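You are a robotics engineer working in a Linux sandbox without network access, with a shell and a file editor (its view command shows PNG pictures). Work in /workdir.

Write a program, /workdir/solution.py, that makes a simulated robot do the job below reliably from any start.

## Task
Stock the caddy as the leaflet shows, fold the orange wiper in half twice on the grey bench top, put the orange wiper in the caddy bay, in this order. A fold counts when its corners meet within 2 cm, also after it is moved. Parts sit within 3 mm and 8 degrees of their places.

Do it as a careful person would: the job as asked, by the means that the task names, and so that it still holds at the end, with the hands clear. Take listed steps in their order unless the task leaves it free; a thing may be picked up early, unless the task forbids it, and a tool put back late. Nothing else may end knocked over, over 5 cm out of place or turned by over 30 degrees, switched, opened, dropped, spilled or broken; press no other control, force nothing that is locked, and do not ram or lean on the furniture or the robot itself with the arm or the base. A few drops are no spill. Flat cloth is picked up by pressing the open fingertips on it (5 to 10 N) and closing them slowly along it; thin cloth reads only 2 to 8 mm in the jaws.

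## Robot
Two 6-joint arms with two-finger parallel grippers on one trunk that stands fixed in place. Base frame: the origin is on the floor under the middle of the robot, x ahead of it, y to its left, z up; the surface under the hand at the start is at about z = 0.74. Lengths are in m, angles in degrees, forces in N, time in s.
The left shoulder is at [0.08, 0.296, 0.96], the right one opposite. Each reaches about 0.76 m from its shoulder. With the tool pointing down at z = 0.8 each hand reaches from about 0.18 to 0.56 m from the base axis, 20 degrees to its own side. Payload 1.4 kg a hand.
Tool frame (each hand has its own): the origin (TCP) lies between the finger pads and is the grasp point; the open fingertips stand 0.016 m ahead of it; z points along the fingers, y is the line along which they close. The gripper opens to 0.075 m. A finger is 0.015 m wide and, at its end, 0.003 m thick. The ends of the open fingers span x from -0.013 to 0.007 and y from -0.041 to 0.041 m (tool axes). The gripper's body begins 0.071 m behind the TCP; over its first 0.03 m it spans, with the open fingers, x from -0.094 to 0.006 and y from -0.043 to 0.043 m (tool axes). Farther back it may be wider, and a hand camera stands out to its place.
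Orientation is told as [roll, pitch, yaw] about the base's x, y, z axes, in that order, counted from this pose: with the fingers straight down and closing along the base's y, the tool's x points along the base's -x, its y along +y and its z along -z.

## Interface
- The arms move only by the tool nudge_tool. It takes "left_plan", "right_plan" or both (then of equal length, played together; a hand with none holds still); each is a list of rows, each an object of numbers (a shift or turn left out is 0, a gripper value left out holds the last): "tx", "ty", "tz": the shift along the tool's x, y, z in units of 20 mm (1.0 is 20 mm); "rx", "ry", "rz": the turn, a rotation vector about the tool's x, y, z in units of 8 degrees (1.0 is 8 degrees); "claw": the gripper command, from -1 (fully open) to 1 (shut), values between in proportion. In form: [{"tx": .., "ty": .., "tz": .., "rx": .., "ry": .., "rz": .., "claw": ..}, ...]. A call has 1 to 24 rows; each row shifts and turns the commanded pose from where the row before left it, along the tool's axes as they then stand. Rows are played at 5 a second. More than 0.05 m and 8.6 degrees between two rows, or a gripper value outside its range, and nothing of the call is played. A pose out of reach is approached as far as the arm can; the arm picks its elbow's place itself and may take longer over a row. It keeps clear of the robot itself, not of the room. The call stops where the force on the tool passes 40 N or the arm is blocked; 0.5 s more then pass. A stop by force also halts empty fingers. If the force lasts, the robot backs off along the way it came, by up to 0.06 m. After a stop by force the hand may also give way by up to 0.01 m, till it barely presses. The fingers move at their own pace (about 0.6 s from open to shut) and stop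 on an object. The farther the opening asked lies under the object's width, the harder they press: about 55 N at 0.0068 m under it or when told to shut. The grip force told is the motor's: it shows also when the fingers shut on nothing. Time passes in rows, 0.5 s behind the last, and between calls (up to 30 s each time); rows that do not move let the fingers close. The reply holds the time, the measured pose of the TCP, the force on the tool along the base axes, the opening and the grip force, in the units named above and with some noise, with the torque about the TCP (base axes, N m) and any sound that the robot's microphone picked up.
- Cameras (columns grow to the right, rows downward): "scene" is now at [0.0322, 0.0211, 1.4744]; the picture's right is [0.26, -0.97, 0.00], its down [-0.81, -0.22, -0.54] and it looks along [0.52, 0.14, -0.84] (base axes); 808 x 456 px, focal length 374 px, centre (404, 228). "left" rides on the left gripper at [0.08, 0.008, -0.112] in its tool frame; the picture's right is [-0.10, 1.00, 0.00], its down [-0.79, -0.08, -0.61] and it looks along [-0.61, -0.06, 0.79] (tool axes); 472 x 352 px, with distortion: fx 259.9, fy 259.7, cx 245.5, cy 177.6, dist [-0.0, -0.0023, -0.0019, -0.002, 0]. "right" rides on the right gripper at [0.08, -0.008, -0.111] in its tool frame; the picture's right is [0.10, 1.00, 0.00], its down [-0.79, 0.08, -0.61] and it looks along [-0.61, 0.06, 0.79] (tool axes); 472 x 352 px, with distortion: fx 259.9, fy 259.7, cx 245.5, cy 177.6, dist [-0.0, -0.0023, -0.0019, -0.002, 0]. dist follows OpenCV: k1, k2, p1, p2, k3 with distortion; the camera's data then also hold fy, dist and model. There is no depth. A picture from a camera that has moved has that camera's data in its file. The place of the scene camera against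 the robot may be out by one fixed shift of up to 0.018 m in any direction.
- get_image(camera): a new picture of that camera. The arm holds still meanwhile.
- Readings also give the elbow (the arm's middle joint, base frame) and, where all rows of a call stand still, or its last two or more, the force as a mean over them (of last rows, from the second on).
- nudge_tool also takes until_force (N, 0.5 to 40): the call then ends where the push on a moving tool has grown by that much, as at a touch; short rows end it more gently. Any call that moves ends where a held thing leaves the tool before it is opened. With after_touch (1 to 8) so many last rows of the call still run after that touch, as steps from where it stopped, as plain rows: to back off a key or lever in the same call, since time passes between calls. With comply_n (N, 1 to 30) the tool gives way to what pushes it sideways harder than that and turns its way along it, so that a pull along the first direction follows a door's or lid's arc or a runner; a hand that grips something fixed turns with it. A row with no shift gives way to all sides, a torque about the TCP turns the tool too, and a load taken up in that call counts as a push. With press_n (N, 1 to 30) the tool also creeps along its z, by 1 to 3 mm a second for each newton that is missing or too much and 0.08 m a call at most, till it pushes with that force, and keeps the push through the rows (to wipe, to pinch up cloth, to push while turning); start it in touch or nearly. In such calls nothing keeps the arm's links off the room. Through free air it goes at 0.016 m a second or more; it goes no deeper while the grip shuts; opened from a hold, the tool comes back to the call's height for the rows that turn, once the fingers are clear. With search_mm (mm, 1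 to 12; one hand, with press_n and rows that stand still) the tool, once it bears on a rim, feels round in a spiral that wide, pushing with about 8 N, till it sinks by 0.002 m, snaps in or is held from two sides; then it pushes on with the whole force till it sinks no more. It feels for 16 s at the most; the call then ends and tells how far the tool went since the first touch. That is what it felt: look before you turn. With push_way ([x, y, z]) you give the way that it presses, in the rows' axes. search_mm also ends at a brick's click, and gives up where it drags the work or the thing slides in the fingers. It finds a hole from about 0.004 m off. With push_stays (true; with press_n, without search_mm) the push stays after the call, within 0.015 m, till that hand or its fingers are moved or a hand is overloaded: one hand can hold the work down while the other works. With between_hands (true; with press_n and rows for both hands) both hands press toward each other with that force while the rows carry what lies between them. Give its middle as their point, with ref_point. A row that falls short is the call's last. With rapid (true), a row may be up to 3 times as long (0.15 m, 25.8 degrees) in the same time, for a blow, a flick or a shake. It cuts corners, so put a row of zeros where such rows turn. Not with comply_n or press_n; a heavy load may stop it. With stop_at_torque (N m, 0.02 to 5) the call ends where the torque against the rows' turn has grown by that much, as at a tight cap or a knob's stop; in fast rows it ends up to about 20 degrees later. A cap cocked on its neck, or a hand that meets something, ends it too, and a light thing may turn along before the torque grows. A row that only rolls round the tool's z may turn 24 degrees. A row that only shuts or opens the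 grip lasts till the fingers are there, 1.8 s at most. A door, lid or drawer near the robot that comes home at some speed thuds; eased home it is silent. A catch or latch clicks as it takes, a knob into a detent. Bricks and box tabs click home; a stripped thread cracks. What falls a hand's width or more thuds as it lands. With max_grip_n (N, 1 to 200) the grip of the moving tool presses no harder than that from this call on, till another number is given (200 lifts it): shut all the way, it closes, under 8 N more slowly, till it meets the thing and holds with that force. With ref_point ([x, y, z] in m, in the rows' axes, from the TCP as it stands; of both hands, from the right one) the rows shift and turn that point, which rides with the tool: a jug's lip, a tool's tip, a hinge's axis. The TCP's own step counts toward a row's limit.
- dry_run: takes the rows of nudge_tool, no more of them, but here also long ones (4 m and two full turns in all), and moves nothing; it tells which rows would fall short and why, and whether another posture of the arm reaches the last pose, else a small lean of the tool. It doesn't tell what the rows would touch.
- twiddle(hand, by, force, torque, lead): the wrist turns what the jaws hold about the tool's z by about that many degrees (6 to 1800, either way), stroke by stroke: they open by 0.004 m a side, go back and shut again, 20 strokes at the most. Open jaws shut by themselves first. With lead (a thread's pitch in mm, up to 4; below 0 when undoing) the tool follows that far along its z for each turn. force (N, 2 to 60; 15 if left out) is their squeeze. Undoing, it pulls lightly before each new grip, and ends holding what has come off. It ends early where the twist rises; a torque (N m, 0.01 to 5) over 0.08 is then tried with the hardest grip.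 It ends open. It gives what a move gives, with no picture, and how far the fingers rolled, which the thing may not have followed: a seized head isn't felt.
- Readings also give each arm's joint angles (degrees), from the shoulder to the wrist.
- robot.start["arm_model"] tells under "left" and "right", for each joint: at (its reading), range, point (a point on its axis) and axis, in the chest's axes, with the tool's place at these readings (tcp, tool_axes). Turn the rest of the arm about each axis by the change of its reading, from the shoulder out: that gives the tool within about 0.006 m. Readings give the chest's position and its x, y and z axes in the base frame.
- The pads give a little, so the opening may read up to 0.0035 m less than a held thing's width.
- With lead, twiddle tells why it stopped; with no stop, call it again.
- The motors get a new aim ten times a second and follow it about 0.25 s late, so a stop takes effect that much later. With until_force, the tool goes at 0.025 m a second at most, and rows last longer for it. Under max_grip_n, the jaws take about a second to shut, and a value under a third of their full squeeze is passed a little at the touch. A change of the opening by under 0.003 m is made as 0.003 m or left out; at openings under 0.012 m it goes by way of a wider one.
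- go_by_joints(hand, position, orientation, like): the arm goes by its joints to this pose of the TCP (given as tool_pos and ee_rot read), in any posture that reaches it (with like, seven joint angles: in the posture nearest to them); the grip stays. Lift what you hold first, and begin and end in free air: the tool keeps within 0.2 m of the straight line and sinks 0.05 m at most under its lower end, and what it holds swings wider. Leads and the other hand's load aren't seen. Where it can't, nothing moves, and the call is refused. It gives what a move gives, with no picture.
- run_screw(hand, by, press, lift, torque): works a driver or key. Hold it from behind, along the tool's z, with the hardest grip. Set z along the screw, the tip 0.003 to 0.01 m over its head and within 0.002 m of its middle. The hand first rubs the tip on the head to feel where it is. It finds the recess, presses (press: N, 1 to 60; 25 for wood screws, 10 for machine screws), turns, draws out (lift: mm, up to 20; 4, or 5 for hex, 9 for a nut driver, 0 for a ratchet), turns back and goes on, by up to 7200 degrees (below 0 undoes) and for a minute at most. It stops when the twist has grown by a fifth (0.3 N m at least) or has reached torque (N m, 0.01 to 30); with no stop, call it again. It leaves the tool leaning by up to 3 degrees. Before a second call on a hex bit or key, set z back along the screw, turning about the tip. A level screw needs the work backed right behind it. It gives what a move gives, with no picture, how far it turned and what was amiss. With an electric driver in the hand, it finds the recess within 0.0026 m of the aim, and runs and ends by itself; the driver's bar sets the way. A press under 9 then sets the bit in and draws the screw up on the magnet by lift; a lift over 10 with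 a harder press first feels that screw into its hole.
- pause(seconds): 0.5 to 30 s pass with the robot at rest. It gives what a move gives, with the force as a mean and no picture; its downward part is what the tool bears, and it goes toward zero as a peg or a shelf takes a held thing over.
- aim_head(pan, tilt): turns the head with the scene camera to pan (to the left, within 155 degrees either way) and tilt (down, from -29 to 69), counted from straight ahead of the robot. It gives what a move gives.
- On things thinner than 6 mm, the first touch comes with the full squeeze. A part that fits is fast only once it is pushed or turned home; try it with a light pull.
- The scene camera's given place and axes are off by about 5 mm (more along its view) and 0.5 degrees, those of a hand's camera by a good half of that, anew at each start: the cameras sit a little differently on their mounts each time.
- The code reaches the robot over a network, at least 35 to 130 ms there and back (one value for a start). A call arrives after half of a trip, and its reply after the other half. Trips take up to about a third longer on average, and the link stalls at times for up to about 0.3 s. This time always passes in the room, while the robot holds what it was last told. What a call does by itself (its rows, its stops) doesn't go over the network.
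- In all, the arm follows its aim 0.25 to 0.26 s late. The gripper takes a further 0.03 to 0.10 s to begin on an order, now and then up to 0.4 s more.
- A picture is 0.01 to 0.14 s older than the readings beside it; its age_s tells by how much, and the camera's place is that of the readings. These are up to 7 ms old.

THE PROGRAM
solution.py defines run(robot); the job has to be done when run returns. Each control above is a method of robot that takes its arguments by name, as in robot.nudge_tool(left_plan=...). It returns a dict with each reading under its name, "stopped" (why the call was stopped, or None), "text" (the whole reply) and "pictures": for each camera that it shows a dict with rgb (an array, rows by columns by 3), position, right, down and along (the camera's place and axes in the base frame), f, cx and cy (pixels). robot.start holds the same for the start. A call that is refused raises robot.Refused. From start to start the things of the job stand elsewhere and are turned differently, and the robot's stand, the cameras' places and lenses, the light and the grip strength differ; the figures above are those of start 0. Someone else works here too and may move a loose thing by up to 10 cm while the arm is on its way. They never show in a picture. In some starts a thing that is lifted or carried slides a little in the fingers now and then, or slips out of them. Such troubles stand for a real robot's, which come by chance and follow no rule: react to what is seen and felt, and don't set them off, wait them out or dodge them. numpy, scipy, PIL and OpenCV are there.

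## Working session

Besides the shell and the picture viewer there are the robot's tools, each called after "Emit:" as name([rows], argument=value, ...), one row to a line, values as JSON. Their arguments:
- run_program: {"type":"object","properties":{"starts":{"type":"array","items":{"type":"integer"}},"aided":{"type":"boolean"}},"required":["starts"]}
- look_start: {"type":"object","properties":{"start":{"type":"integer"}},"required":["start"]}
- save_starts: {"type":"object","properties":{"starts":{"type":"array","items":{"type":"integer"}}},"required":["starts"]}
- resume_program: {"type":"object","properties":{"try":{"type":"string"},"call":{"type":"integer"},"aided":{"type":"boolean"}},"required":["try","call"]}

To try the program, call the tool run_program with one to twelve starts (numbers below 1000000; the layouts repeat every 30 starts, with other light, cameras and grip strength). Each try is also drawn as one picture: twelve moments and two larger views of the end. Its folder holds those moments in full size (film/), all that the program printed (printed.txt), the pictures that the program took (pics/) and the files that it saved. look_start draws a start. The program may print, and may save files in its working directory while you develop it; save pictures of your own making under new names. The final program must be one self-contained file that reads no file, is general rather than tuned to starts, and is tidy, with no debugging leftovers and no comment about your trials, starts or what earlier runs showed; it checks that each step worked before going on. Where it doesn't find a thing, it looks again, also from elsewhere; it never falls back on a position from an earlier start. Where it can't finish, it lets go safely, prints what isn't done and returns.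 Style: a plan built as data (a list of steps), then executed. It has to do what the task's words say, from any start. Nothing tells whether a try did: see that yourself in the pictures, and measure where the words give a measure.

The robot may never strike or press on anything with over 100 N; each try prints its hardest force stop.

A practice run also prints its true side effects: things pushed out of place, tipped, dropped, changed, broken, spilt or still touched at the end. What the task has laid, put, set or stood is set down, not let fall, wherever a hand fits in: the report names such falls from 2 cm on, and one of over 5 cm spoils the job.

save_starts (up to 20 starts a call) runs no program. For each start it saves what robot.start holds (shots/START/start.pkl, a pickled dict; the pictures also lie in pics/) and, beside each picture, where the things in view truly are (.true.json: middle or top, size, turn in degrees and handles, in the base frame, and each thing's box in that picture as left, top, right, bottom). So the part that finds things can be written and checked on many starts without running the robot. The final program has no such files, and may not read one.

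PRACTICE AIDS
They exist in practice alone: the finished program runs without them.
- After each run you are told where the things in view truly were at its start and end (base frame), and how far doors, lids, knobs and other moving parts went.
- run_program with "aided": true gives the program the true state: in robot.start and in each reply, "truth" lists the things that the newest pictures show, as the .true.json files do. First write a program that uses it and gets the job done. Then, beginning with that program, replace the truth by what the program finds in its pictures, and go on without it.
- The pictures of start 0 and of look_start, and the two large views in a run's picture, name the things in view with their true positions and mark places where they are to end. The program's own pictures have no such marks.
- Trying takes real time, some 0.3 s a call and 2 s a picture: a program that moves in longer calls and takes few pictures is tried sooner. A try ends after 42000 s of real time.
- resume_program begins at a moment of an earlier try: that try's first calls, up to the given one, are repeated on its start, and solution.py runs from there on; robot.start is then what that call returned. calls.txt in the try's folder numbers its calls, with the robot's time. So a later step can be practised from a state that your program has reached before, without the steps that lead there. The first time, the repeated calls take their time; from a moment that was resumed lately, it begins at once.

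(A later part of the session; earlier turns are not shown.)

View /workdir/view/v.png

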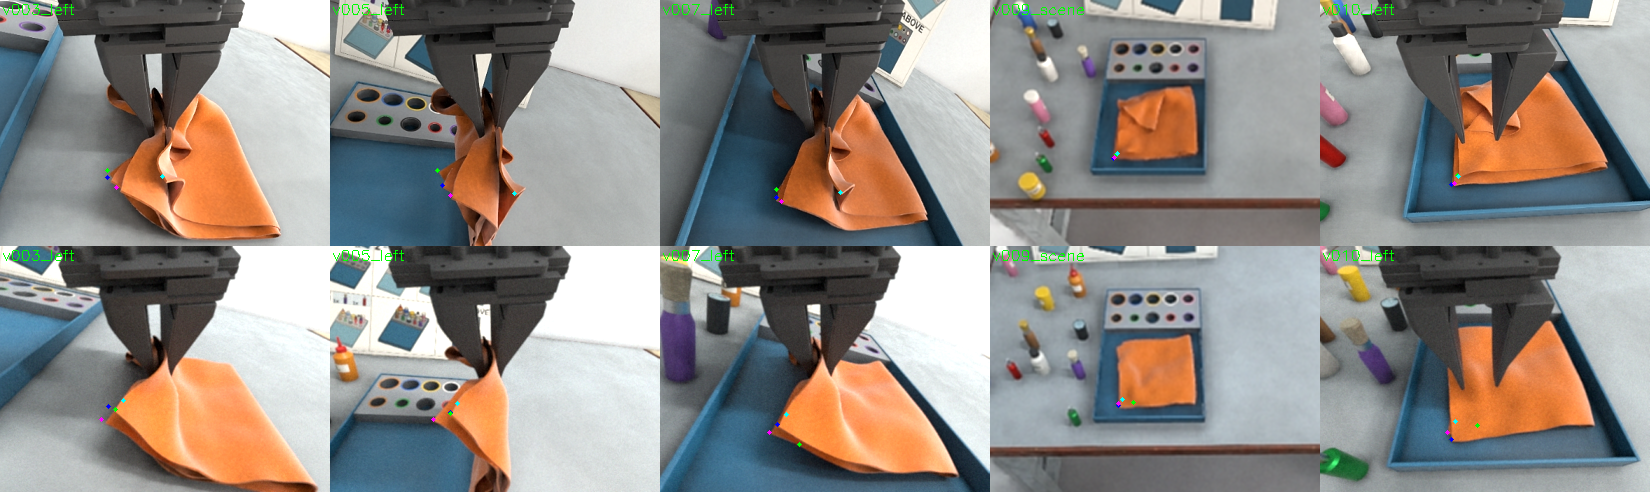

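```bash
cd /workdir/dev; cat >> e15.py <<'EOF'
def WAY(roll=0,low=0.008,end=0.064): return [([(0.14, 0.15, 0.02)], (-10, 0, 0)),
            ([(0.14, 0.1, 0.02), (0.122, 0.085, 0.015), (0.098, 0.068, 0.01), (0.074, 0.05, 0.005), (0.054, 0.036, 0)], (roll, 0, 0)),
            ([(end-0.006, 0.02, 0.0), (end, low, 0)], (roll, 0, 0))]
def reverse(rig,place,opening):
    rig.look('left'); ST('down')
    start=rig.arms['left'].pose; ops=line(0.004,opening,8)
    rig.press({'left':[shifted(start,-each/2*place.inward) for each in ops]},{'left':[-2*place.inward]*8},{'left':ops}); rig.look('left'); ST('open')
    rig.shift({'left':0.05*UP},step=0.012)
EOF
python3 X.py e15.py "dict(way=WAY(),back=reverse,opening=0.066)" 170_start10 183
```

```text
(no output)
```

Emit:
resume_program(try="170_start10", call=183, aided=true)

```text
start 10: the program ran to its end; ended at 362 s after 33 calls; force stops 0; side effects: none; picture: runs/184_start10/film.png
truly, at the start (base frame, m): oil bottle middle [0.657, 0.218, 0.784], turned -141.0 degrees; spirit bottle middle [0.432, 0.379, 0.778], turned 60.0 degrees; grease pot middle [0.621, 0.282, 0.764], turned 175.0 degrees; polish bottle middle [0.462, 0.266, 0.774], turned -141.0 degrees; brass brush middle [0.516, 0.292, 0.781], turned -58.0 degrees; go gauge middle [0.35, 0.187, 0.773], turned -100.0 degrees; loupe middle [0.541, 0.198, 0.761], turned 136.0 degrees; no-go gauge middle [0.447, 0.313, 0.773], turned -69.0 degrees; bristle brush middle [0.448, 0.192, 0.781], turned -62.0 degrees; orange wiper middle [0.545, -0.233, 0.762], its own corners [[0.55, -0.249, 0.741], [0.5, -0.331, 0.749], [0.569, -0.22, 0.741], [0.552, -0.126, 0.741]], 21% lying open; grey bench top top [0.648, -0.16, 0.74], turned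 -90.0 degrees; caddy bay top [0.448, 0.055, 0.744], turned -90.0 degrees; care caddy middle [0.498, 0.055, 0.752], turned -90.0 degrees
truly, at the end (base frame, m): grease pot middle [0.621, 0.282, 0.764], turned 175.0 degrees; polish bottle middle [0.462, 0.266, 0.774], turned -141.0 degrees; swab tube middle [0.716, 0.376, 0.78], turned 49.0 degrees; brass brush middle [0.516, 0.292, 0.781], turned -58.0 degrees; go gauge middle [0.35, 0.187, 0.773], turned -100.0 degrees; loupe middle [0.541, 0.198, 0.761], turned 136.0 degrees; no-go gauge middle [0.447, 0.313, 0.773], turned -69.0 degrees; bristle brush middle [0.448, 0.192, 0.781], turned -62.0 degrees; orange wiper middle [0.455, 0.048, 0.753], its own corners [[0.366, 0.097, 0.747], [0.389, 0.09, 0.745], [0.39, 0.097, 0.745], [0.368, 0.099, 0.745]], 25% lying open; grey bench top top [0.648, -0.16, 0.74], turned -90.0 degrees; caddy bay top [0.448, 0.055, 0.744], turned -90.0 degrees; care caddy middle [0.498, 0.055, 0.752], turned -90.0 degrees; leaflet middle [0.847, 0.124, 0.873], turned -88.0 degrees
```

```bash
cd /workdir/dev; python3 X.py e15.py "dict(way=WAY(),back=reverse,opening=0.066)" 169_start0 177
```

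```text
(no output)
```

Emit:
resume_program(try="169_start0", call=177, aided=true)

```text
start 0: the program ran to its end; ended at 350 s after 31 calls; force stops 0; side effects: none; picture: runs/185_start0/film.png
truly, at the start (base frame, m): spirit bottle middle [0.304, 0.44, 0.778], turned 89.0 degrees; grease pot middle [0.709, 0.355, 0.764], turned -65.0 degrees; polish bottle middle [0.298, 0.344, 0.774], turned 88.0 degrees; swab tube middle [0.407, 0.429, 0.78], turned 78.0 degrees; brass brush middle [0.587, 0.288, 0.781], turned -69.0 degrees; go gauge middle [0.465, 0.403, 0.773], turned -94.0 degrees; loupe middle [0.537, 0.34, 0.761], turned -34.0 degrees; no-go gauge middle [0.393, 0.343, 0.773], turned -64.0 degrees; bristle brush middle [0.352, 0.333, 0.781], turned -68.0 degrees; orange wiper middle [0.424, -0.151, 0.764], its own corners [[0.425, -0.152, 0.741], [0.429, -0.251, 0.747], [0.478, -0.137, 0.753], [0.371, -0.069, 0.741]], 18% lying open; grey bench top top [0.598, -0.06, 0.74], turned -90.0 degrees; caddy bay top [0.398, 0.155, 0.744], turned -90.0 degrees; care caddy middle [0.448, 0.155, 0.752], turned -90.0 degrees
truly, at the end (base frame, m): spirit bottle middle [0.304, 0.44, 0.778], turned 89.0 degrees; grease pot middle [0.709, 0.355, 0.764], turned -65.0 degrees; polish bottle middle [0.298, 0.344, 0.774], turned 88.0 degrees; swab tube middle [0.407, 0.429, 0.78], turned 78.0 degrees; go gauge middle [0.465, 0.403, 0.773], turned -94.0 degrees; no-go gauge middle [0.393, 0.343, 0.773], turned -64.0 degrees; bristle brush middle [0.352, 0.333, 0.781], turned -68.0 degrees; orange wiper middle [0.4, 0.151, 0.751], its own corners [[0.314, 0.195, 0.745], [0.337, 0.221, 0.745], [0.336, 0.226, 0.746], [0.327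, 0.205, 0.745]], 26% lying open; grey bench top top [0.598, -0.06, 0.74], turned -90.0 degrees; caddy bay top [0.398, 0.155, 0.744], turned -90.0 degrees; care caddy middle [0.448, 0.155, 0.752], turned -90.0 degrees
```

```bash
cd /workdir/dev; ./E.sh 2; python3 full.py 5 0.7 184_start10:3,6,8,9,11 185_start0:3,6,8,9,11
```

```text
== 184_start10
c3 start (3,-6,2) (-15,-8,4) (-8,-4,5) all 18
c5 taking (3,-6,2) (-15,-8,4) (-8,-4,5) all 18
c14 z [ 7. 15. 14. 28.] 0.0073
c14 closed (5,-5,8) (-13,6,7) (-17,-2,21) all 27
c16 stage (4,-4,6) (-11,6,6) (-22,-10,21) all 32
c18 stage (-2,-5,20) (-15,0,21) (-26,-20,41) all 53
c20 stage (4,-3,17) (-9,5,19) (-19,-9,34) all 40
c21 down (4,-3,17) (-9,5,19) (-19,-9,34) all 40
c23 open (1,6,0) (-18,8,0) (-20,9,7) all 23
c26 stow (1,6,0) (-17,7,0) (-20,8,6) all 22
c26 frame [[-42.0, -83.0], [104.0, -69.0], [65.0, 77.0], [-77.0, 42.0]]
c33 patted (1,7,0) (-21,9,0) (-23,7,2) all 24
== 185_start0
c3 start (6,5,0) (5,-3,2) (-3,-7,1) all 15
c5 taking (6,5,0) (5,-3,2) (-3,-7,1) all 15
c12 z [-0.  7. 22. 18.] 0.008
c12 closed (4,-3,7) (-7,-6,22) (-12,-4,18) all 24
c14 stage (-7,-13,4) (-14,-44,20) (-11,-68,15) all 70
c16 stage (0,-7,12) (-11,-27,28) (-15,-26,30) all 42
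c18 stage (-6,-10,16) (-21,-24,24) (-26,-25,25) all 44
c19 down (-6,-10,16) (-21,-24,24) (-26,-24,25) all 43
c21 open (3,5,0) (-8,-15,3) (-21,-25,0) all 38
c24 stow (2,5,0) (-8,-16,2) (-21,-25,0) all 38
c24 frame [[-53.0, -83.0], [99.0, -61.0], [58.0, 78.0], [-89.0, 58.0]]
c31 patted (-1,5,1) (-10,-16,0) (-23,-26,0) all 38
```

View /workdir/view/v.png

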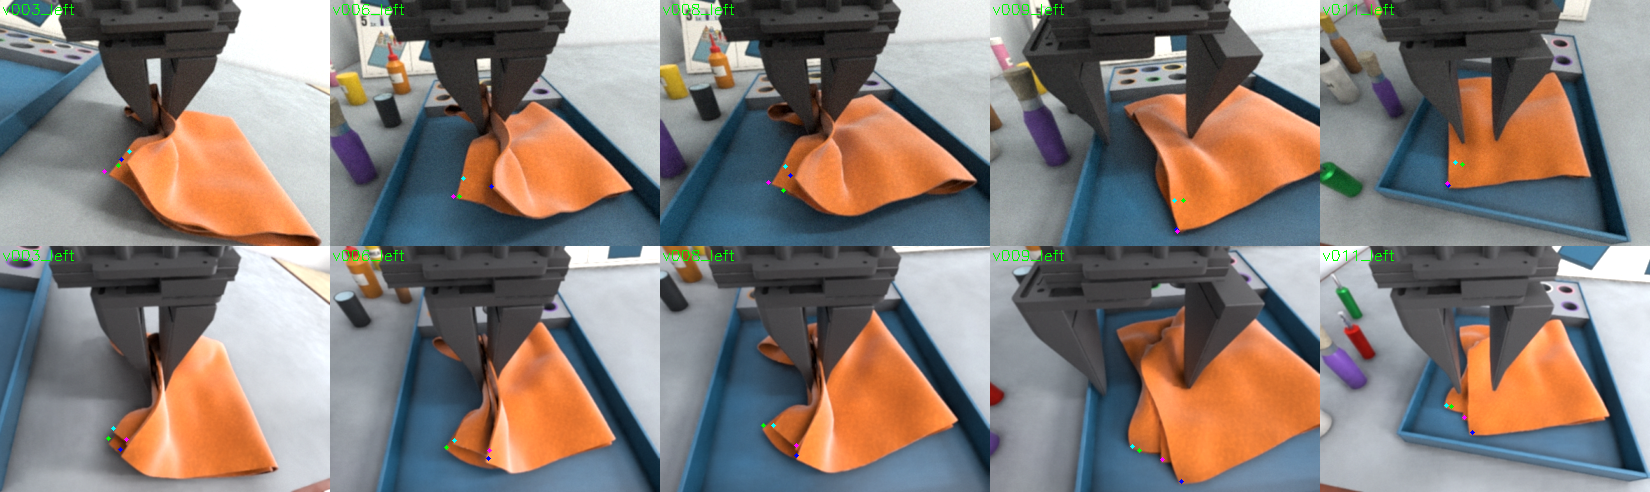

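```bash
cd /workdir/dev; sed -n 100,150p src/10_arm.py; python3 - <<'EOF'
import re,glob,numpy as np
M={'left':[],'right':[]}
for f in glob.glob('../runs/170_*/log.txt'):
    for l in open(f):
        if '] touch' in l:
            for h,a in re.findall(r"'(left|right)': \(array\(\[([^\]]*)\]",l): M[h].append([float(x) for x in a.split(',')])
for h in M: m=np.array(M[h]); print(h,len(m),np.median(m,0),m.std(0))
EOF
grep -E "^c(8|9|1[0-3]|2[0-4]|2[7-9]|3[01]) " ../runs/185_start0/moves.txt | grep left | cut -c1-150
```

```text
def give_under(hand, angles, force):
    """By how much the joints give way when the fingertips press with a force."""
    tips = [carry(pose_at(hand, angles + turn), FINGER_END) for turn in np.r_[np.zeros((1, 6)), 0.01 * np.eye(6)]]
    return np.degrees((tips[1:] - tips[0]) @ force / np.radians(0.01) / STIFFNESS)


@dataclass
class Arm:
    """What is known of one arm: its readings, its fitted errors and how it is commanded.

    The command lies beyond the aimed joint angles by lag, which overcomes the joints' friction.
    """

    hand: str
    errors: np.ndarray = field(default_factory=lambda: np.zeros(12))
    camera_error: np.ndarray = field(default_factory=lambda: np.eye(4))
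    lag: np.ndarray = field(default_factory=lambda: np.zeros(6))
    aim: np.ndarray = None
    command: np.ndarray = None
    read: np.ndarray = None
    angles: np.ndarray = None
    force: np.ndarray = None
    opening: float = FULL_OPENING
    slack: float = 0.0

    def take(self, reply, way=()):
        """Take over the readings after the arm has come along a way of joint angles."""
        roll, pitch, yaw = reply[f"{self.hand}_ee_rot"]
        self.read = tool_pose(reply[f"{self.hand}_tool_pos"], yaw, -pitch, roll)
        angles = joints_at(self.hand, self.read)
        if self.angles is not None:
            between_ends = [each[0] for each in way if abs(each[0] - angles[0]) > 0.5]
            for change in np.diff([self.angles[0], *between_ends, angles[0]]):
                self.slack = np.clip(self.slack - change, -PLAY, PLAY)
        self.angles = angles
        self.force = np.array(reply.get(f"{self.hand}_mean force", reply[f"{self.hand}_contact_force"]))
        self.opening = reply[f"{self.hand}_opening"]

    def rebase(self, lag):
        """Reckon the command anew from the readings."""
        self.aim, self.lag = self.angles, lag
        self.command = pose_at(self.hand, self.angles + lag)

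    def steps(self, poses, forces):
        """For each pose as read: the aim, the lag and the command that presses with a force."""
        aim, lag = self.aim, self.lag
        for pose, force in zip(poses, forces):
            before, aim = aim, joints_at(self.hand, pose)
            lag = np.clip(lag + 10 * (aim - before), np.minimum(lag, -FRICTION), np.maximum(lag, FRICTION))
            give = 0 if force is None else give_under(self.hand, aim, force)
left 252 [-0.7   0.9  -0.85] [1.28186538 2.20945664 1.5517653 ]
right 331 [-1.7  0.  -1.7] [1.56445576 1.35200071 1.16747926]
c8 t319.8 left at [ 0.3449 -0.0369  0.7561] off [ 1.3  5.4 -0.3] [-0.27  0.06 -0.42  1.4   1.02 -0.13] F [0.2 4.7 6.1] open 0.0135 {} None []
c9 t321.7 left at [ 0.3451 -0.0425  0.7566] off [2.4 6.8 0.1] [-0.51  0.   -0.42  1.51  0.88 -0.56] F [1.1 2.3 5.7] open 0.0088 {} None []
c10 t323.3 left at [ 0.3473 -0.041   0.7797] off [ 2.3  1.5 -1.9] [-0.33  0.36 -0.19 -0.1  -0.06 -0.34] F [-1.   0.1 -0.5] open 0.008 {} None []
c13 t326.9 left at [0.4145 0.083  0.9112] off [ 2.7 -2.7  1.5] [ 0.02  0.79 -1.81  0.67 -0.28  0.02] F [-1.52  0.99 -0.52] open 0.005 {} None []
c20 t333.4 left at [0.3841 0.2109 0.7654] off [-0.9  9.7 -5.9] [-0.75  0.34  1.03 -1.18  1.59 -0.14] F [ 0.8 -0.5 -0.5] open 0.0658 {} None []
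c22 t335.1 left at [0.3848 0.211  0.8106] off [ 0.7  0.  -4.8] [ 0.04  0.14  0.9  -1.61  0.2   0.24] F [-0.9  0.   0.7] open 0.0658 {} None []
c23 t338.7 left at [0.2779 0.3297 1.1533] off [-2.  -0.3  3.4] [ 0.29 -0.4  -0.47  0.28  0.57  0.23] F [-0.1  0.  -0.8] open 0.0658 {} None []
c27 t345.4 left at [0.3395 0.1925 0.775 ] off [ 3.4  0.5 -0. ] [-0.19  0.26 -0.51 -0.07  0.12 -0.26] F [ 0.2 -0.6  0. ] open 0.0253 {} None []
c28 t346.4 left at [0.3337 0.1941 0.7747] off [-3.   0.6 -0.4] [ 0.04 -0.08  0.34  0.22  0.03  0.26] F [ 0.1 -0.3 -1.1] open 0.0253 {} None []
c29 t348.1 left at [0.3354 0.1951 0.7624] off [-1.2  1.6 -3.6] [-0.25  0.36  0.56 -0.85 -0.03 -0.03] F [0.5 0.4 4.1] open 0.0253 {} None []
c30 t349.6 left at [0.3373 0.1947 0.8052] off [ 1.9 -0.4  2.8] [-0.25 -0.5  -0.07 -0.02 -0.45 -0.15] F [ 0.2  0.  -0.2] open 0.0253 {} None []
```

```bash
cd /workdir/dev; cat > e16.py <<'EOF'
def stays_behind(view,edge): return False
def relay(rig,room,outline,bay,gapc=0.038,depth=0.06,weight=4.0,roll=-5,end=0.062,tag=''):
    GATHERS[4]=(depth,)+GATHERS[4][1:]; ST('before')
    edge = side_edge(Outline(outline.view, z=room.floor(outline.middle) + 0.002), "left")
    axes, ins = take_edge(rig, room, "left", edge, gapc, 4)
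    dbg('ST z',np.round(1e3*(W('_')[_D.ids,2]-tips(rig)['left'][2])),rig.arms['left'].opening)
    corner = at_height(carry(room.caddy, BAY_MIDDLE + [-HALF_SIDE / 2, HALF_SIDE / 2, 0]), BAY_Z) if bay else at_height(working_corner(room)+[0.01,-0.02,0],BENCH_Z)
    place = Hem.running(corner, heading_of(room.caddy[:3, 0]), HALF_SIDE, mirrored=True)
    axes = rolled(axes, 0, heading_of(place.along) - heading_of(edge.along)); side=max(0.073-ins,0)*1.8; e=end+depth-0.06
    way=[([(0.14, 0.15+0.4*side, side)], (-10, 0, 0)),
         ([(0.14, 0.1+0.4*side, side), (0.122, 0.085+0.35*side, 0.85*side), (0.1, 0.068+0.25*side, 0.6*side), (0.078, 0.05+0.15*side, 0.35*side), (e-0.006, 0.034, 0.1*side), (e-0.003,0.02,0)], (roll, 0, 0))]
    for stations, angles in way:
        track = place.corners["left"] + ins * place.along + np.array(stations) @ [place.inward, UP, place.along]
        if stations is way[0][0]:
            carry_wiper(rig, room, {"left": track[0]}, {"left": rolled(axes, *angles)}, stiffness=hinged(place.along))
        else:
            lead_wiper(rig, room, {"left": track}, {"left": rolled(axes, *angles)}, stiffness=hinged(place.along), step=0.02)
    low=at_tip(place.corners["left"] + ins * place.along+e*place.inward+0.004*UP,rig.arms['left'].pose[:3,:3]); w={'left':weight}
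    miss=touch_down(rig,{'left':low},w)['left']; rig.look('left'); ST('down'); ops=line(0.004,depth+0.006,10); low=shifted(low,miss); y=low[:3,1]
    rig.press({'left':[shifted(low,(each-0.004)/2*y) for each in ops]},{'left':[-weight*UP]*10},{'left':ops}); rig.look('left'); ST('open')
    lift_off(rig,w,0.05); _D.tag='stow'
    o=look_over(rig,room); dbg('ST frame',np.round(1e3*(o.frame-corner)[:,:2]).tolist()); return o
def run(robot):
    rig,caddy=dev_setup(robot,False); rig.look('scene'); room=dev_room(caddy,rig.arms); _D.ids=IDS; _D.tag='stow'
    o=look_over(rig,room); A=ARGS
    for k,a in enumerate(A): dbg('ST ---',a); o=relay(rig,room,o,k==len(A)-1,**a)
EOF
python3 X.py e16.py "[dict(),dict()]" 169_start0 177
```

```text
(no output)
```

Emit:
resume_program(try="169_start0", call=177, aided=true)

```text
start 0: the program ran to its end; ended at 379 s after 43 calls; force stops 0; side effects: none; picture: runs/186_start0/film.png
truly, at the start (base frame, m): spirit bottle middle [0.304, 0.44, 0.778], turned 89.0 degrees; grease pot middle [0.709, 0.355, 0.764], turned -65.0 degrees; polish bottle middle [0.298, 0.344, 0.774], turned 88.0 degrees; swab tube middle [0.407, 0.429, 0.78], turned 78.0 degrees; brass brush middle [0.587, 0.288, 0.781], turned -69.0 degrees; go gauge middle [0.465, 0.403, 0.773], turned -94.0 degrees; loupe middle [0.537, 0.34, 0.761], turned -34.0 degrees; no-go gauge middle [0.393, 0.343, 0.773], turned -64.0 degrees; bristle brush middle [0.352, 0.333, 0.781], turned -68.0 degrees; orange wiper middle [0.424, -0.151, 0.764], its own corners [[0.425, -0.152, 0.741], [0.429, -0.251, 0.747], [0.478, -0.137, 0.753], [0.371, -0.069, 0.741]], 18% lying open; grey bench top top [0.598, -0.06, 0.74], turned -90.0 degrees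; caddy bay top [0.398, 0.155, 0.744], turned -90.0 degrees; care caddy middle [0.448, 0.155, 0.752], turned -90.0 degrees
truly, at the end (base frame, m): oil bottle middle [0.612, 0.344, 0.784], turned -157.0 degrees; spirit bottle middle [0.304, 0.44, 0.778], turned 89.0 degrees; grease pot middle [0.709, 0.355, 0.764], turned -65.0 degrees; polish bottle middle [0.298, 0.344, 0.774], turned 88.0 degrees; swab tube middle [0.407, 0.429, 0.78], turned 78.0 degrees; brass brush middle [0.587, 0.288, 0.781], turned -69.0 degrees; go gauge middle [0.465, 0.403, 0.773], turned -94.0 degrees; loupe middle [0.537, 0.34, 0.761], turned -34.0 degrees; no-go gauge middle [0.393, 0.343, 0.773], turned -64.0 degrees; bristle brush middle [0.352, 0.333, 0.781], turned -68.0 degrees; orange wiper middle [0.404, 0.16, 0.754], its own corners [[0.316, 0.191, 0.746], [0.334, 0.214, 0.746], [0.339, 0.214, 0.745], [0.32, 0.2, 0.748]], 25% lying open; grey bench top top [0.598, -0.06, 0.74], turned -90.0 degrees; caddy bay top [0.398, 0.155, 0.744], turned -90.0 degrees
```

```bash
cd /workdir/dev; python3 X.py e16.py "[dict(),dict()]" 170_start3 209
```

```text
(no output)
```

Emit:
resume_program(try="170_start3", call=209, aided=true)

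```text
start 3: the program ran to its end; ended at 451 s after 48 calls; force stops 0; side effects: none; picture: runs/187_start3/film.png
truly, at the start (base frame, m): oil bottle middle [0.387, 0.395, 0.784], turned -43.0 degrees; spirit bottle middle [0.698, 0.391, 0.778], turned 142.0 degrees; grease pot middle [0.318, 0.297, 0.764], turned -92.0 degrees; polish bottle middle [0.565, 0.319, 0.774], turned 123.0 degrees; swab tube middle [0.467, 0.314, 0.78], turned 97.0 degrees; brass brush middle [0.62, 0.351, 0.781], turned -60.0 degrees; go gauge middle [0.36, 0.285, 0.773], turned -116.0 degrees; loupe middle [0.678, 0.327, 0.761], turned 93.0 degrees; no-go gauge middle [0.41, 0.291, 0.773], turned -69.0 degrees; bristle brush middle [0.571, 0.239, 0.781], turned -63.0 degrees; orange wiper middle [0.599, -0.229, 0.763], its own corners [[0.594, -0.241, 0.742], [0.592, -0.314, 0.741], [0.639, -0.219, 0.741], [0.57, -0.114, 0.741]], 22% lying open; grey bench top top [0.648, -0.11, 0.74], turned -90.0 degrees; caddy bay top [0.448, 0.105, 0.744], turned -90.0 degrees; care caddy middle [0.498, 0.105, 0.752], turned -90.0 degrees
truly, at the end (base frame, m): oil bottle middle [0.387, 0.395, 0.784], turned -43.0 degrees; spirit bottle middle [0.698, 0.391, 0.778], turned 142.0 degrees; grease pot middle [0.318, 0.297, 0.764], turned -92.0 degrees; polish bottle middle [0.565, 0.319, 0.774], turned 123.0 degrees; swab tube middle [0.467, 0.314, 0.78], turned 97.0 degrees; brass brush middle [0.62, 0.351, 0.781], turned -60.0 degrees; go gauge middle [0.36, 0.285, 0.773], turned -116.0 degrees; loupe middle [0.678, 0.327, 0.761], turned 93.0 degrees; no-go gauge middle [0.41, 0.291, 0.773], turned -69.0 degrees; bristle brush middle [0.571, 0.239, 0.781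], turned -63.0 degrees; orange wiper middle [0.451, 0.11, 0.754], its own corners [[0.36, 0.149, 0.751], [0.377, 0.144, 0.745], [0.354, 0.11, 0.753], [0.352, 0.12, 0.754]], 22% lying open; grey bench top top [0.648, -0.11, 0.74], turned -90.0 degrees; caddy bay top [0.448, 0.105, 0.744], turned -90.0 degrees
```

```bash
cd /workdir/dev; ./E.sh 2 | grep -vE "before|taking"; python3 full.py 6 0.6 186_start0:3,5,6,9,11,12 187_start3:3,5,6,9,11,12
```

```text
== 186_start0
c3 stow (6,5,0) (5,-3,2) (-3,-7,1) all 15
c3 --- {}
c12 z [ 6. 10. 26. 22.] 0.0067
c17 down (0,-6,6) (-10,-10,18) (-20,-17,17) all 31
c19 open (4,8,0) (-10,-12,3) (-17,-26,0) all 40
c22 stow (4,8,0) (-10,-12,3) (-17,-26,0) all 40
c22 frame [[29.0, -175.0], [176.0, -129.0], [124.0, -4.0], [-19.0, -41.0]]
c22 --- {}
c33 z [ 8.  1. 41. 34.] 0.0053
c38 down (7,-1,-7) (-13,-14,29) (-22,-14,21) all 43
c40 open (5,0,-1) (-14,-15,2) (-16,-24,2) all 32
c43 stow (5,0,-1) (-14,-14,2) (-18,-23,0) all 33
c43 frame [[34.0, -153.0], [190.0, -107.0], [115.0, 21.0], [-20.0, -27.0]]
== 187_start3
c3 stow (-4,1,6) (-2,-7,12) (3,-15,11) all 19
c3 --- {}
c14 z [-1.  6. 31. 31.] 0.0064
c20 down (-5,1,7) (-4,-13,37) (1,-12,34) all 39
c22 open (-7,-1,1) (-14,-13,18) (-11,-24,16) all 31
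c25 stow (-7,-3,0) (-13,-18,14) (-10,-29,13) all 33
c25 frame [[54.0, -180.0], [185.0, -107.0], [127.0, -6.0], [-16.0, -47.0]]
c25 --- {}
c37 z [ 4. 11. 27. 24.] 0.008
c43 down (-2,6,11) (-18,-26,23) (-6,-46,21) all 53
c45 open (-14,-1,5) (-23,-29,13) (-21,-39,11) all 46
c48 stow (-17,5,6) (-25,-24,9) (-23,-34,8) all 42
c48 frame [[63.0, -158.0], [193.0, -72.0], [141.0, 7.0], [-34.0, -39.0]]
```

View /workdir/view/v.png

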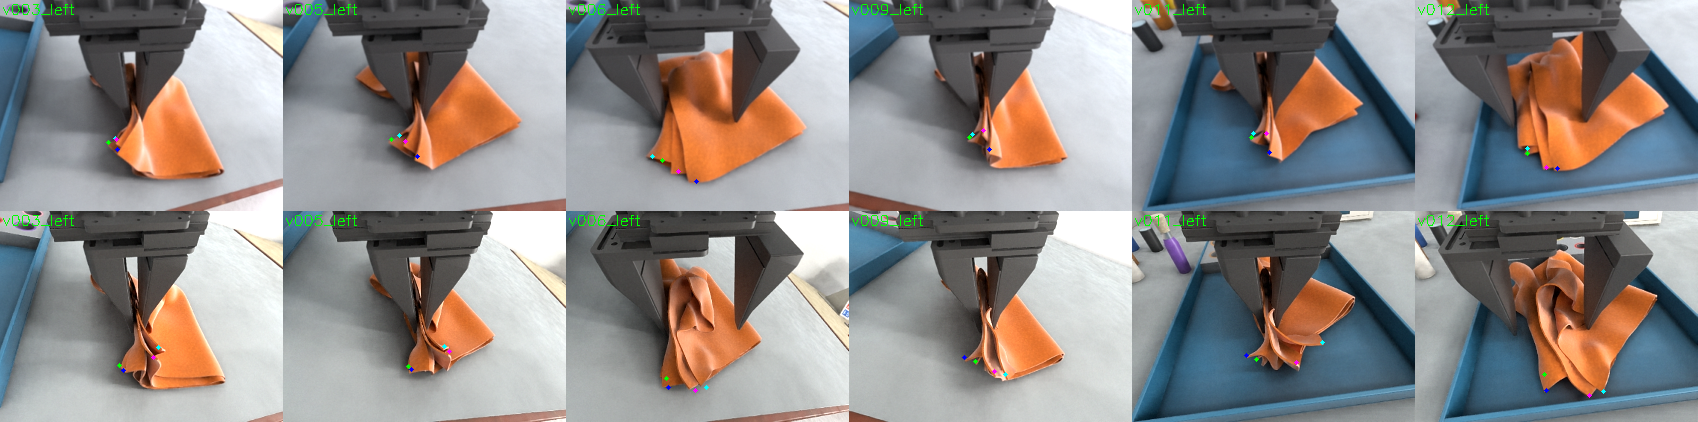

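```bash
cd /workdir/dev; cat > e17.py <<'EOF'
def stays_behind(view,edge): return False
def relay(rig,room,outline,bay,gapc=0.06,depth=0.06,roll=30,end=0.052,low=0.016,side=0.0,taut=(0.044,0.036),opening=0.035,first=5):
    GATHERS[4]=(depth,)+GATHERS[4][1:]
    edge = side_edge(Outline(outline.view, z=room.floor(outline.middle) + 0.002), "left")
    axes, ins = take_edge(rig, room, "left", edge, gapc, 4)
    dbg('ST z',np.round(1e3*(W('_')[_D.ids,2]-tips(rig)['left'][2])),rig.arms['left'].opening)
    corner = at_height(carry(room.caddy, BAY_MIDDLE + [-HALF_SIDE / 2, HALF_SIDE / 2, 0]), BAY_Z) if bay else at_height(working_corner(room)+[0.01,-0.02,0],BENCH_Z)
    place = Hem.running(corner, heading_of(room.caddy[:3, 0]), HALF_SIDE, mirrored=True)
    axes = rolled(axes, 0, heading_of(place.along) - heading_of(edge.along))
    way=[([(0.14, 0.15+0.4*side, side)], (0, 0, 0)),
         ([(0.14, 0.1+0.4*side, side), (0.12, 0.085+0.35*side, 0.85*side), (0.095, 0.068+0.25*side, 0.6*side), (0.07, 0.05+0.15*side, 0.35*side), (*taut, 0.1*side)], (first, 0, 0)),
         ([((taut[0]+end)/2,(taut[1]+low)/2,0),(end,low,0)], (roll, 0, 0))]
    for stations, angles in way:
        track = place.corners["left"] + ins * place.along + np.array(stations) @ [place.inward, UP, place.along]
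        if stations is way[0][0]:
            carry_wiper(rig, room, {"left": track[0]}, {"left": rolled(axes, *angles)}, stiffness=hinged(place.along))
        else:
            lead_wiper(rig, room, {"left": track}, {"left": rolled(axes, *angles)}, stiffness=hinged(place.along), step=0.02)
        if stations is way[1][0]: rig.look('left'); ST('taut')
    slip_off(rig,'left',opening)
    o=look_over(rig,room); dbg('ST frame',np.round(1e3*(o.frame-corner)[:,:2]).tolist()); return o
def run(robot):
    rig,caddy=dev_setup(robot,False); rig.look('scene'); room=dev_room(caddy,rig.arms); _D.ids=IDS; _D.tag='stow'
    o=look_over(rig,room); A=ARGS
    for k,a in enumerate(A): dbg('ST ---',a); o=relay(rig,room,o,k==len(A)-1,**a)
EOF
python3 X.py e17.py "[dict()]*3" 169_start0 177
```

```text
(no output)
```

Emit:
resume_program(try="169_start0", call=177, aided=true)

```text
start 0: the program ran to its end; ended at 404 s after 60 calls; force stops 0; side effects: none; picture: runs/188_start0/film.png
truly, at the start (base frame, m): spirit bottle middle [0.304, 0.44, 0.778], turned 89.0 degrees; grease pot middle [0.709, 0.355, 0.764], turned -65.0 degrees; polish bottle middle [0.298, 0.344, 0.774], turned 88.0 degrees; swab tube middle [0.407, 0.429, 0.78], turned 78.0 degrees; brass brush middle [0.587, 0.288, 0.781], turned -69.0 degrees; go gauge middle [0.465, 0.403, 0.773], turned -94.0 degrees; loupe middle [0.537, 0.34, 0.761], turned -34.0 degrees; no-go gauge middle [0.393, 0.343, 0.773], turned -64.0 degrees; bristle brush middle [0.352, 0.333, 0.781], turned -68.0 degrees; orange wiper middle [0.424, -0.151, 0.764], its own corners [[0.425, -0.152, 0.741], [0.429, -0.251, 0.747], [0.478, -0.137, 0.753], [0.371, -0.069, 0.741]], 18% lying open; grey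 bench top top [0.598, -0.06, 0.74], turned -90.0 degrees; caddy bay top [0.398, 0.155, 0.744], turned -90.0 degrees; care caddy middle [0.448, 0.155, 0.752], turned -90.0 degrees
truly, at the end (base frame, m): oil bottle middle [0.612, 0.344, 0.784], turned -157.0 degrees; spirit bottle middle [0.304, 0.44, 0.778], turned 89.0 degrees; grease pot middle [0.709, 0.355, 0.764], turned -65.0 degrees; polish bottle middle [0.298, 0.344, 0.774], turned 88.0 degrees; swab tube middle [0.407, 0.429, 0.78], turned 78.0 degrees; brass brush middle [0.587, 0.288, 0.781], turned -69.0 degrees; go gauge middle [0.465, 0.403, 0.773], turned -94.0 degrees; loupe middle [0.537, 0.34, 0.761], turned -34.0 degrees; no-go gauge middle [0.393, 0.343, 0.773], turned -64.0 degrees; bristle brush middle [0.352, 0.333, 0.781], turned -68.0 degrees; orange wiper middle [0.4, 0.169, 0.754], its own corners [[0.333, 0.225, 0.745], [0.336, 0.225, 0.746], [0.36, 0.239, 0.745], [0.345, 0.237, 0.745]], 23% lying open; grey bench top top [0.598, -0.06, 0.74], turned -90.0 degrees; caddy bay top [0.398, 0.155, 0.744], turned -90.0 degrees
```

```bash
cd /workdir/dev; python3 X.py e17.py "[dict()]*3" 170_start10 183
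```

```text
(no output)
```

Emit:
resume_program(try="170_start10", call=183, aided=true)

```text
start 10: the program ran to its end; ended at 417 s after 62 calls; force stops 0; side effects: none; picture: runs/189_start10/film.png
truly, at the start (base frame, m): oil bottle middle [0.657, 0.218, 0.784], turned -141.0 degrees; spirit bottle middle [0.432, 0.379, 0.778], turned 60.0 degrees; grease pot middle [0.621, 0.282, 0.764], turned 175.0 degrees; polish bottle middle [0.462, 0.266, 0.774], turned -141.0 degrees; brass brush middle [0.516, 0.292, 0.781], turned -58.0 degrees; go gauge middle [0.35, 0.187, 0.773], turned -100.0 degrees; loupe middle [0.541, 0.198, 0.761], turned 136.0 degrees; no-go gauge middle [0.447, 0.313, 0.773], turned -69.0 degrees; bristle brush middle [0.448, 0.192, 0.781], turned -62.0 degrees; orange wiper middle [0.545, -0.233, 0.762], its own corners [[0.55, -0.249, 0.741], [0.5, -0.331, 0.749], [0.569, -0.22, 0.741], [0.552, -0.126, 0.741]], 21% lying open; grey bench top top [0.648, -0.16, 0.74], turned -90.0 degrees; caddy bay top [0.448, 0.055, 0.744], turned -90.0 degrees; care caddy middle [0.498, 0.055, 0.752], turned -90.0 degrees
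truly, at the end (base frame, m): oil bottle middle [0.657, 0.218, 0.784], turned -141.0 degrees; spirit bottle middle [0.432, 0.379, 0.778], turned 60.0 degrees; grease pot middle [0.621, 0.282, 0.764], turned 175.0 degrees; polish bottle middle [0.462, 0.266, 0.774], turned -141.0 degrees; swab tube middle [0.716, 0.376, 0.78], turned 49.0 degrees; brass brush middle [0.516, 0.292, 0.781], turned -58.0 degrees; go gauge middle [0.35, 0.187, 0.773], turned -100.0 degrees; loupe middle [0.541, 0.198, 0.761], turned 136.0 degrees; no-go gauge middle [0.447, 0.313, 0.773], turned -69.0 degrees; bristle brush middle [0.448, 0.192, 0.781], turned -62.0 degrees; orange wiper middle [0.45, 0.059, 0.751], its own corners [[0.376, 0.121, 0.749], [0.404, 0.128, 0.745], [0.402, 0.134, 0.745], [0.377, 0.128, 0.746]], 26% lying open; grey bench top top [0.648, -0.16, 0.74], turned -90.0 degrees; caddy bay top [0.448, 0.055, 0.744], turned -90.0 degrees
```

```bash
cd /workdir/dev; ./E.sh 2 | grep -vE "before|taking"; python3 full.py 6 0.6 188_start0:3,4,5,6,11,16 189_start10:3,4,5,6,11,16
```

```text
== 188_start0
c3 stow (6,5,0) (5,-3,2) (-3,-7,1) all 15
c3 --- {}
c12 z [ 7. 10.  8.  7.] 0.008
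c15 taut (24,9,9) (18,6,4) (10,-3,2) all 27
c17 down (18,5,3) (7,0,2) (-3,-6,1) all 24
c21 stow (19,14,0) (3,4,0) (-1,-4,1) all 27
c21 frame [[14.0, -162.0], [167.0, -135.0], [132.0, -10.0], [-8.0, -12.0]]
c21 --- {}
c32 z [1. 4. 3. 7.] 0.005
c35 taut (30,3,18) (20,3,12) (2,-9,14) all 35
c37 down (31,-6,2) (15,4,7) (3,-2,11) all 32
c41 stow (18,19,0) (1,11,0) (-4,3,0) all 27
c41 frame [[-0.0, -142.0], [158.0, -136.0], [134.0, 2.0], [-4.0, 12.0]]
c41 --- {}
c51 z [ 1. -7.  9.  4.] 0.0045
c54 taut (30,7,14) (21,3,25) (0,-5,15) all 34
c56 down (34,0,-4) (18,6,8) (-2,-2,4) all 37
c60 stow (24,14,-1) (9,12,-1) (-3,0,-1) all 30
c60 frame [[16.0, -140.0], [174.0, -119.0], [132.0, 18.0], [-1.0, 9.0]]
== 189_start10
c3 stow (3,-6,2) (-15,-8,4) (-8,-4,5) all 18
c3 --- {}
c13 z [ 5. 13.  8. 27.] 0.0063
c16 taut (3,-2,8) (-9,12,2) (-20,5,17) all 27
c18 down (0,-4,6) (-13,5,-2) (-23,4,17) all 29
c22 stow (3,0,1) (-19,-1,0) (-19,-5,5) all 23
c22 frame [[6.0, -159.0], [158.0, -154.0], [150.0, -7.0], [-2.0, -16.0]]
c22 --- {}
c33 z [ 2. 14.  9. 41.] 0.0067
c36 taut (-4,-4,13) (-24,8,7) (-39,-12,38) all 56
c38 down (-4,-1,17) (-22,9,3) (-39,5,37) all 54
c42 stow (-6,0,0) (-26,-3,1) (-29,-7,2) all 30
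c42 frame [[15.0, -138.0], [161.0, -142.0], [147.0, 4.0], [-3.0, -7.0]]
c42 --- {}
c53 z [ 0.  8. 14. 27.] 0.0055
c56 taut (1,-2,11) (-22,6,14) (-26,1,24) all 35
c58 down (0,0,10) (-23,10,10) (-26,8,21) all 34
c62 stow (-2,6,0) (-27,0,1) (-28,-7,4) all 29
c62 frame [[11.0, -145.0], [160.0, -141.0], [150.0, 0.0], [-2.0, -0.0]]
```

View /workdir/view/v.png

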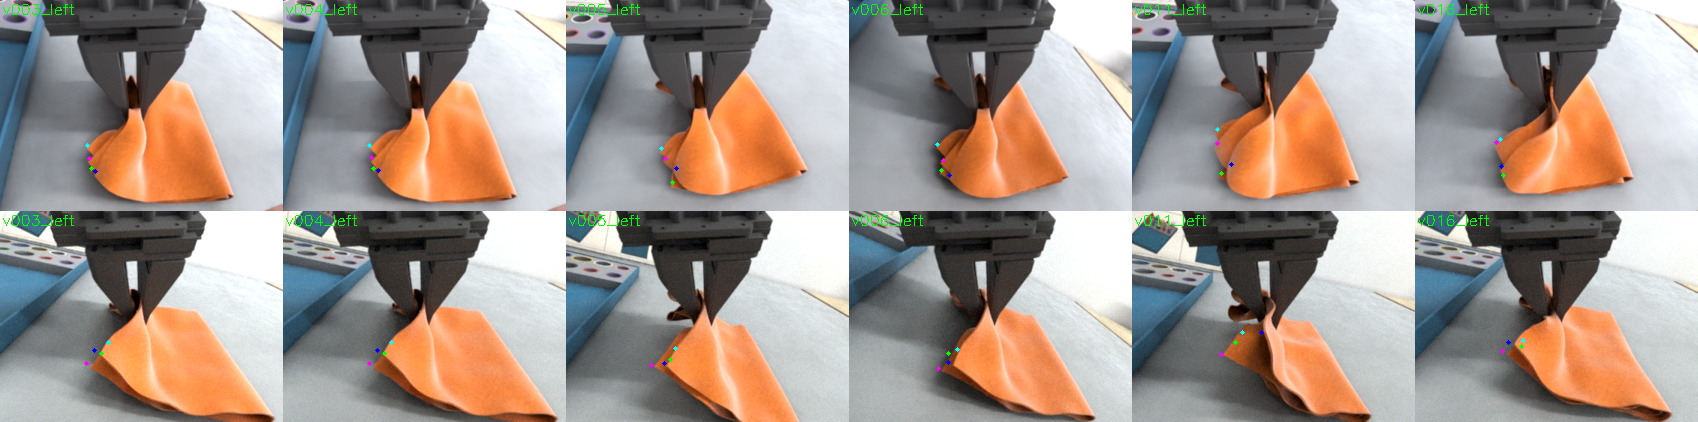

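```bash
cd /workdir/dev; ./RR.sh 170 | cut -c1-700; cat > t_b.py <<'EOF'
from lib import *
import glob
for run,ns in (('188_start0',(3,10,15)),('189_start10',(3,10,15)),('182_start3',(3,)),('185_start0',(3,))):
    fs=sorted(glob.glob(f'../runs/{run}/v*.pkl'))
    for n in ns:
        v=load_view(fs[n]); t=at_height(tip_of(v.tool),WIPER_Z); cv=wiper_cover(v)
        g=Chart((-0.02,0.01),(0.03,0.06),0.005).points(0)
        print(run,n,v.cam,round(v.opening,4),np.round(tip_of(v.tool)[2]-BENCH_Z,3),[''.join('#' if x>0.5 else '.' for x in r) for r in v.sample(v.project(t+g),cv)])
EOF
python3 t_b.py
```

```text
170_start0: unfold- drawback+c88 fold1(32/75)+c107 !t_short_(out_of_reach) align(32/75)- align(8/26)+c255 fold2(29)- unfold- unfold+c507 fold1(42/19)+c526 !'s_corners_do_not_meet align(42/19)- t 997.1
170_start1: unfold+c95 fold1(24/52)+c115 align(5/10)+c185 fold2(12)+c218 stow(14)+c250 !he_wiper_where_it_lies fetch(14)- fetch- unfold- drawback- drawback- turnover- turnover- unfold+c569 fold1(22/55)+c588 t 1109.5
170_start10: unfold+c101 fold1(18/29)+c120 align(10/10)+c151 fold2(18)+c183 stow(33)+c214 !he_wiper_where_it_lies fetch(33)- !id_not_catch_the_wiper fetch- fetch- !_now_the_measured_one) unfold- unfold+c375 fold1(23/28)+c395 align(2/12)+c445 fold2(19)+c477 stow(18)- t 879.4
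170_start15: unfold- turnover- drawback+c151 fold1(35/53)+c171 !'s_corners_do_not_meet align(35/53)- !'s_corners_do_not_meet align(36/33)- unfold- turnover- turnover+c453 fold1(12/8)+c473 align(6/9)+c485 fold2(28)+c517 stow(26)+c548 t 963.7
170_start2: unfold- turnover- drawback+c139 fold1(33/32)+c159 align(14/15)+c191 fold2(35)+c222 stow(30)+c254 !he_wiper_where_it_lies fetch(30)- fetch- unfold- unfold+c453 fold1(32/25)+c472 align(18/4)+c502 fold2(242)- t 931.5
170_start22: unfold- turnover- drawback- turnover- unfold- turnover- turnover- turnover+c354 fold1(27/30)+c373 align(25/28)+c405 fold2(30)+c437 stow(32)+c469 t 883.2
170_start25: unfold- turnover+c113 fold1(18/22)+c132 align(11/14)+c181 fold2(28)+c213 stow(52)- fetch- unfold+c337 fold1(26/22)+c356 align(11/17)+c408 fold2(21)+c438 stow(22)+c469 !he_wiper_where_it_lies fetch(22)- fetch- t 872.5
170_start3: unfold- drawback+c124 fold1(21/36)+c144 align(10/10)+c176 fold2(19)+c209 stow(24)+c239 !he_wiper_where_it_lies fetch(24)- fetch- unfold+c334 fold1(44/40)+c355 align(10/20)- reopen- unfold- t 985.1
170_start5: unfold- turnover+c112 fold1(48/28)+c132 !t_short_(out_of_reach) align(48/28)- !'s_corners_do_not_meet align(35/46)- !id_not_catch_the_wiper unfold- !id_not_catch_the_wiper unfold- !id_not_catch_the_wiper unfold- !id_not_catch_the_wiper unfold- fetch- unfold- turnover- unfold- t 983.5
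170_start6: unfold- turnover- drawback+c153 fold1(26/32)+c173 !'s_corners_do_not_meet align(26/32)- !'s_corners_do_not_meet align(40/3)- reopen- unfold+c383 fold1(31/30)+c402 !'s_corners_do_not_meet align(31/30)- !'s_corners_do_not_meet align(12/20)- reopen- t 877.2
170_start8: unfold- drawback- unfold- drawback+c247 fold1(25/78)+c265 align(13/69)+c295 fold2(78)+c327 stow(82)- fetch- unfold- turnover- turnover- t 877.1
170_start9: unfold+c78 fold1(28/27)+c97 align(7/3)+c127 fold2(21)+c158 stow(12)+c189 !he_wiper_where_it_lies fetch(12)- fetch- unfold- unfold+c337 fold1(28/27)+c356 align(5/10)+c406 fold2(18)+c437 stow(15)+c467 t 853.7
188_start0 3 left 0.008 0.026 ['#######....', '######.....', '#######....', '#######....', '######.....', '#####......', '###........', '...........', '...........', '...........', '...........']
188_start0 10 left 0.005 0.022 ['#########..', '########...', '########...', '########...', '########...', '#######....', '######.....', '#####......', '###........', '##.........', '#..........']
188_start0 15 left 0.0045 0.029 ['#######....', '#######....', '########...', '########...', '#######....', '######.....', '#####......', '##.........', '#..........', '...........', '...........']
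189_start10 3 left 0.0063 0.022 ['#####......', '#####......', '#####......', '####.......', '####.......', '####.......', '####.......', '###........', '###........', '###........', '##.........']
189_start10 10 left 0.0067 0.025 ['##.........', '####.......', '######.....', '######.....', '######.....', '######.....', '#####......', '#####......', '#####......', '#####......', '#####......']
189_start10 15 left 0.0055 0.023 ['####.......', '######.....', '######.....', '######.....', '#####......', '#####......', '#####......', '#####......', '####.......', '####.......', '###........']
182_start3 3 left 0.0084 0.022 ['######.....', '######.....', '#####......', '####.......', '##.........', '##.........', '#..........', '...........', '...........', '...........', '...........']
185_start0 3 left 0.008 0.024 ['#####......', '#####......', '####.......', '###........', '...........', '...........', '...........', '...........', '...........', '...........', '...........']
```

```bash
cd /workdir/runs; f(){ grep -E "PLIES|ST look|ST fold1|ST patted|TROUBLE|RESULT (align|fold1)" 170_start$1/log.txt | sed -E 's/^\[[0-9]+s (c[0-9]+) t[0-9.]+\] /\1 /' | awk -v a=$2 -v b=$3 '{c=substr($1,2)+0} c>=a&&c<=b' | cut -c1-170; echo; }; f 22 370 405; f 8 260 295; f 0 105 255; f 6 170 290
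```

```text
c373 ST fold1 L (-23,17,8) R (27,3,2)
c373 RESULT fold1 True
c376 PLIES 104 worst 24 l: shift (2,-4) toperr (5,0) lowerr (-19,17) r: shift (-20,6) toperr (1,-6) lowerr (4,-1)
c376 ST look L (-23,17,8) R (27,3,2)
c396 PLIES 108 worst 10 l: shift (9,-2) toperr (2,-1) lowerr (-17,14) r: shift (3,-10) toperr (-6,-9) lowerr (3,-2)
c396 ST look L (-25,13,4) R (10,22,8)
c403 ST patted L (-24,14,5) R (9,22,8)
c405 RESULT align True

c265 ST fold1 L (17,-11,-15) R (78,4,3)
c265 RESULT fold1 True
c268 PLIES 72 worst 24 l: shift (-19,10) toperr (3,-1) lowerr (-1,2) r: shift (4,4) toperr (-78,-3) lowerr (0,-0)
c268 ST look L (17,-11,-15) R (78,4,3)
c287 PLIES 76 worst 8 l: shift (-5,2) toperr (7,-0) lowerr (-2,2) r: shift (-1,-0) toperr (-67,-6) lowerr (-5,-4)
c287 ST look L (-1,-3,-12) R (67,6,12)
c293 ST patted L (-2,-2,-13) R (68,6,12)
c295 RESULT align True

c107 ST fold1 L (30,-9,7) R (70,25,-8)
c107 RESULT fold1 True
c110 PLIES 30 worst 45 l: shift (-31,4) toperr (2,2) lowerr (-2,0) r: shift (-38,-17) toperr (-28,-1) lowerr (1,2)
c110 ST look L (30,-9,7) R (70,25,-8)
c130 PLIES 34 worst 20 l: shift (7,20) toperr (1,1) lowerr (-0,1) r: shift (-5,-6) toperr (-23,4) lowerr (-1,2)
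c130 ST look L (-5,-23,4) R (31,9,-3)
c150 PLIES 38 worst 48 l: shift (26,42) toperr (-1,1) lowerr (-3,-0) r: shift (5,-2) toperr (-33,-4) lowerr (-0,2)
c150 ST look L (-25,-46,-1) R (31,12,1)
c168 TROUBLE align a move was cut short (out of reach)
c170 RESULT align False
c175 PLIES 43 worst 38 l: shift (3,-33) toperr (-2,-0) lowerr (5,-16) r: shift (-14,34) toperr (-7,-10) lowerr (-20,50)
c175 ST look L (7,14,0) R (4,31,-4)
c195 PLIES 47 worst 63 l: shift (-6,17) toperr (1,1) lowerr (0,1) r: shift (33,-55) toperr (-3,2) lowerr (-0,1)
c195 ST look L (8,-20,4) R (-27,59,-8)
c229 PLIES 51 worst 56 l: shift (40,43) toperr (-0,3) lowerr (0,1) r: shift (-18,15) toperr (-5,-10) lowerr (-1,2)
c229 ST look L (-36,-47,0) R (25,2,-3)
c248 PLIES 55 worst 13 l: shift (-9,-5) toperr (2,1) lowerr (-1,-0) r: shift (6,-5) toperr (-13,-11) lowerr (1,2)
c248 ST look L (8,1,7) R (12,23,-4)
c253 ST patted L (7,2,4) R (11,23,-3)
c255 RESULT align True

c173 ST fold1 L (32,-5,2) R (16,-20,1)
c173 RESULT fold1 True
c176 PLIES 47 worst 38 l: shift (-29,-3) toperr (1,4) lowerr (1,-1) r: shift (-26,25) toperr (-1,2) lowerr (-14,1)
c176 ST look L (32,-5,2) R (16,-20,1)
c196 PLIES 51 worst 23 l: shift (4,-4) toperr (0,4) lowerr (2,-2) r: shift (18,-17) toperr (-4,0) lowerr (-1,-13)
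c196 ST look L (1,-4,5) R (-13,9,6)
c216 PLIES 55 worst 32 l: shift (-2,1) toperr (2,2) lowerr (1,-1) r: shift (-18,24) toperr (1,-2) lowerr (-16,4)
c216 ST look L (4,-6,4) R (5,-13,6)
c236 PLIES 59 worst 50 l: shift (5,-6) toperr (1,-1) lowerr (2,-2) r: shift (33,-40) toperr (-1,2) lowerr (1,-13)
c236 ST look L (-1,2,2) R (-28,29,0)
c236 TROUBLE align the wiper's corners do not meet
c238 RESULT align False
c243 PLIES 62 worst 49 l: shift (4,-7) toperr (2,1) lowerr (2,-2) r: shift (32,-40) toperr (-1,2) lowerr (0,-14)
c243 ST look L (-1,2,2) R (-28,29,0)
c263 PLIES 66 worst 24 l: shift (3,7) toperr (4,-2) lowerr (2,0) r: shift (-10,20) toperr (1,-1) lowerr (-16,3)
c263 ST look L (-2,-8,7) R (-4,-11,8)
c281 PLIES 70 worst 42 l: shift (-11,1) toperr (5,0) lowerr (1,-1) r: shift (26,-35) toperr (0,1) lowerr (2,-15)
c281 ST look L (11,-5,9) R (-22,25,2)
```

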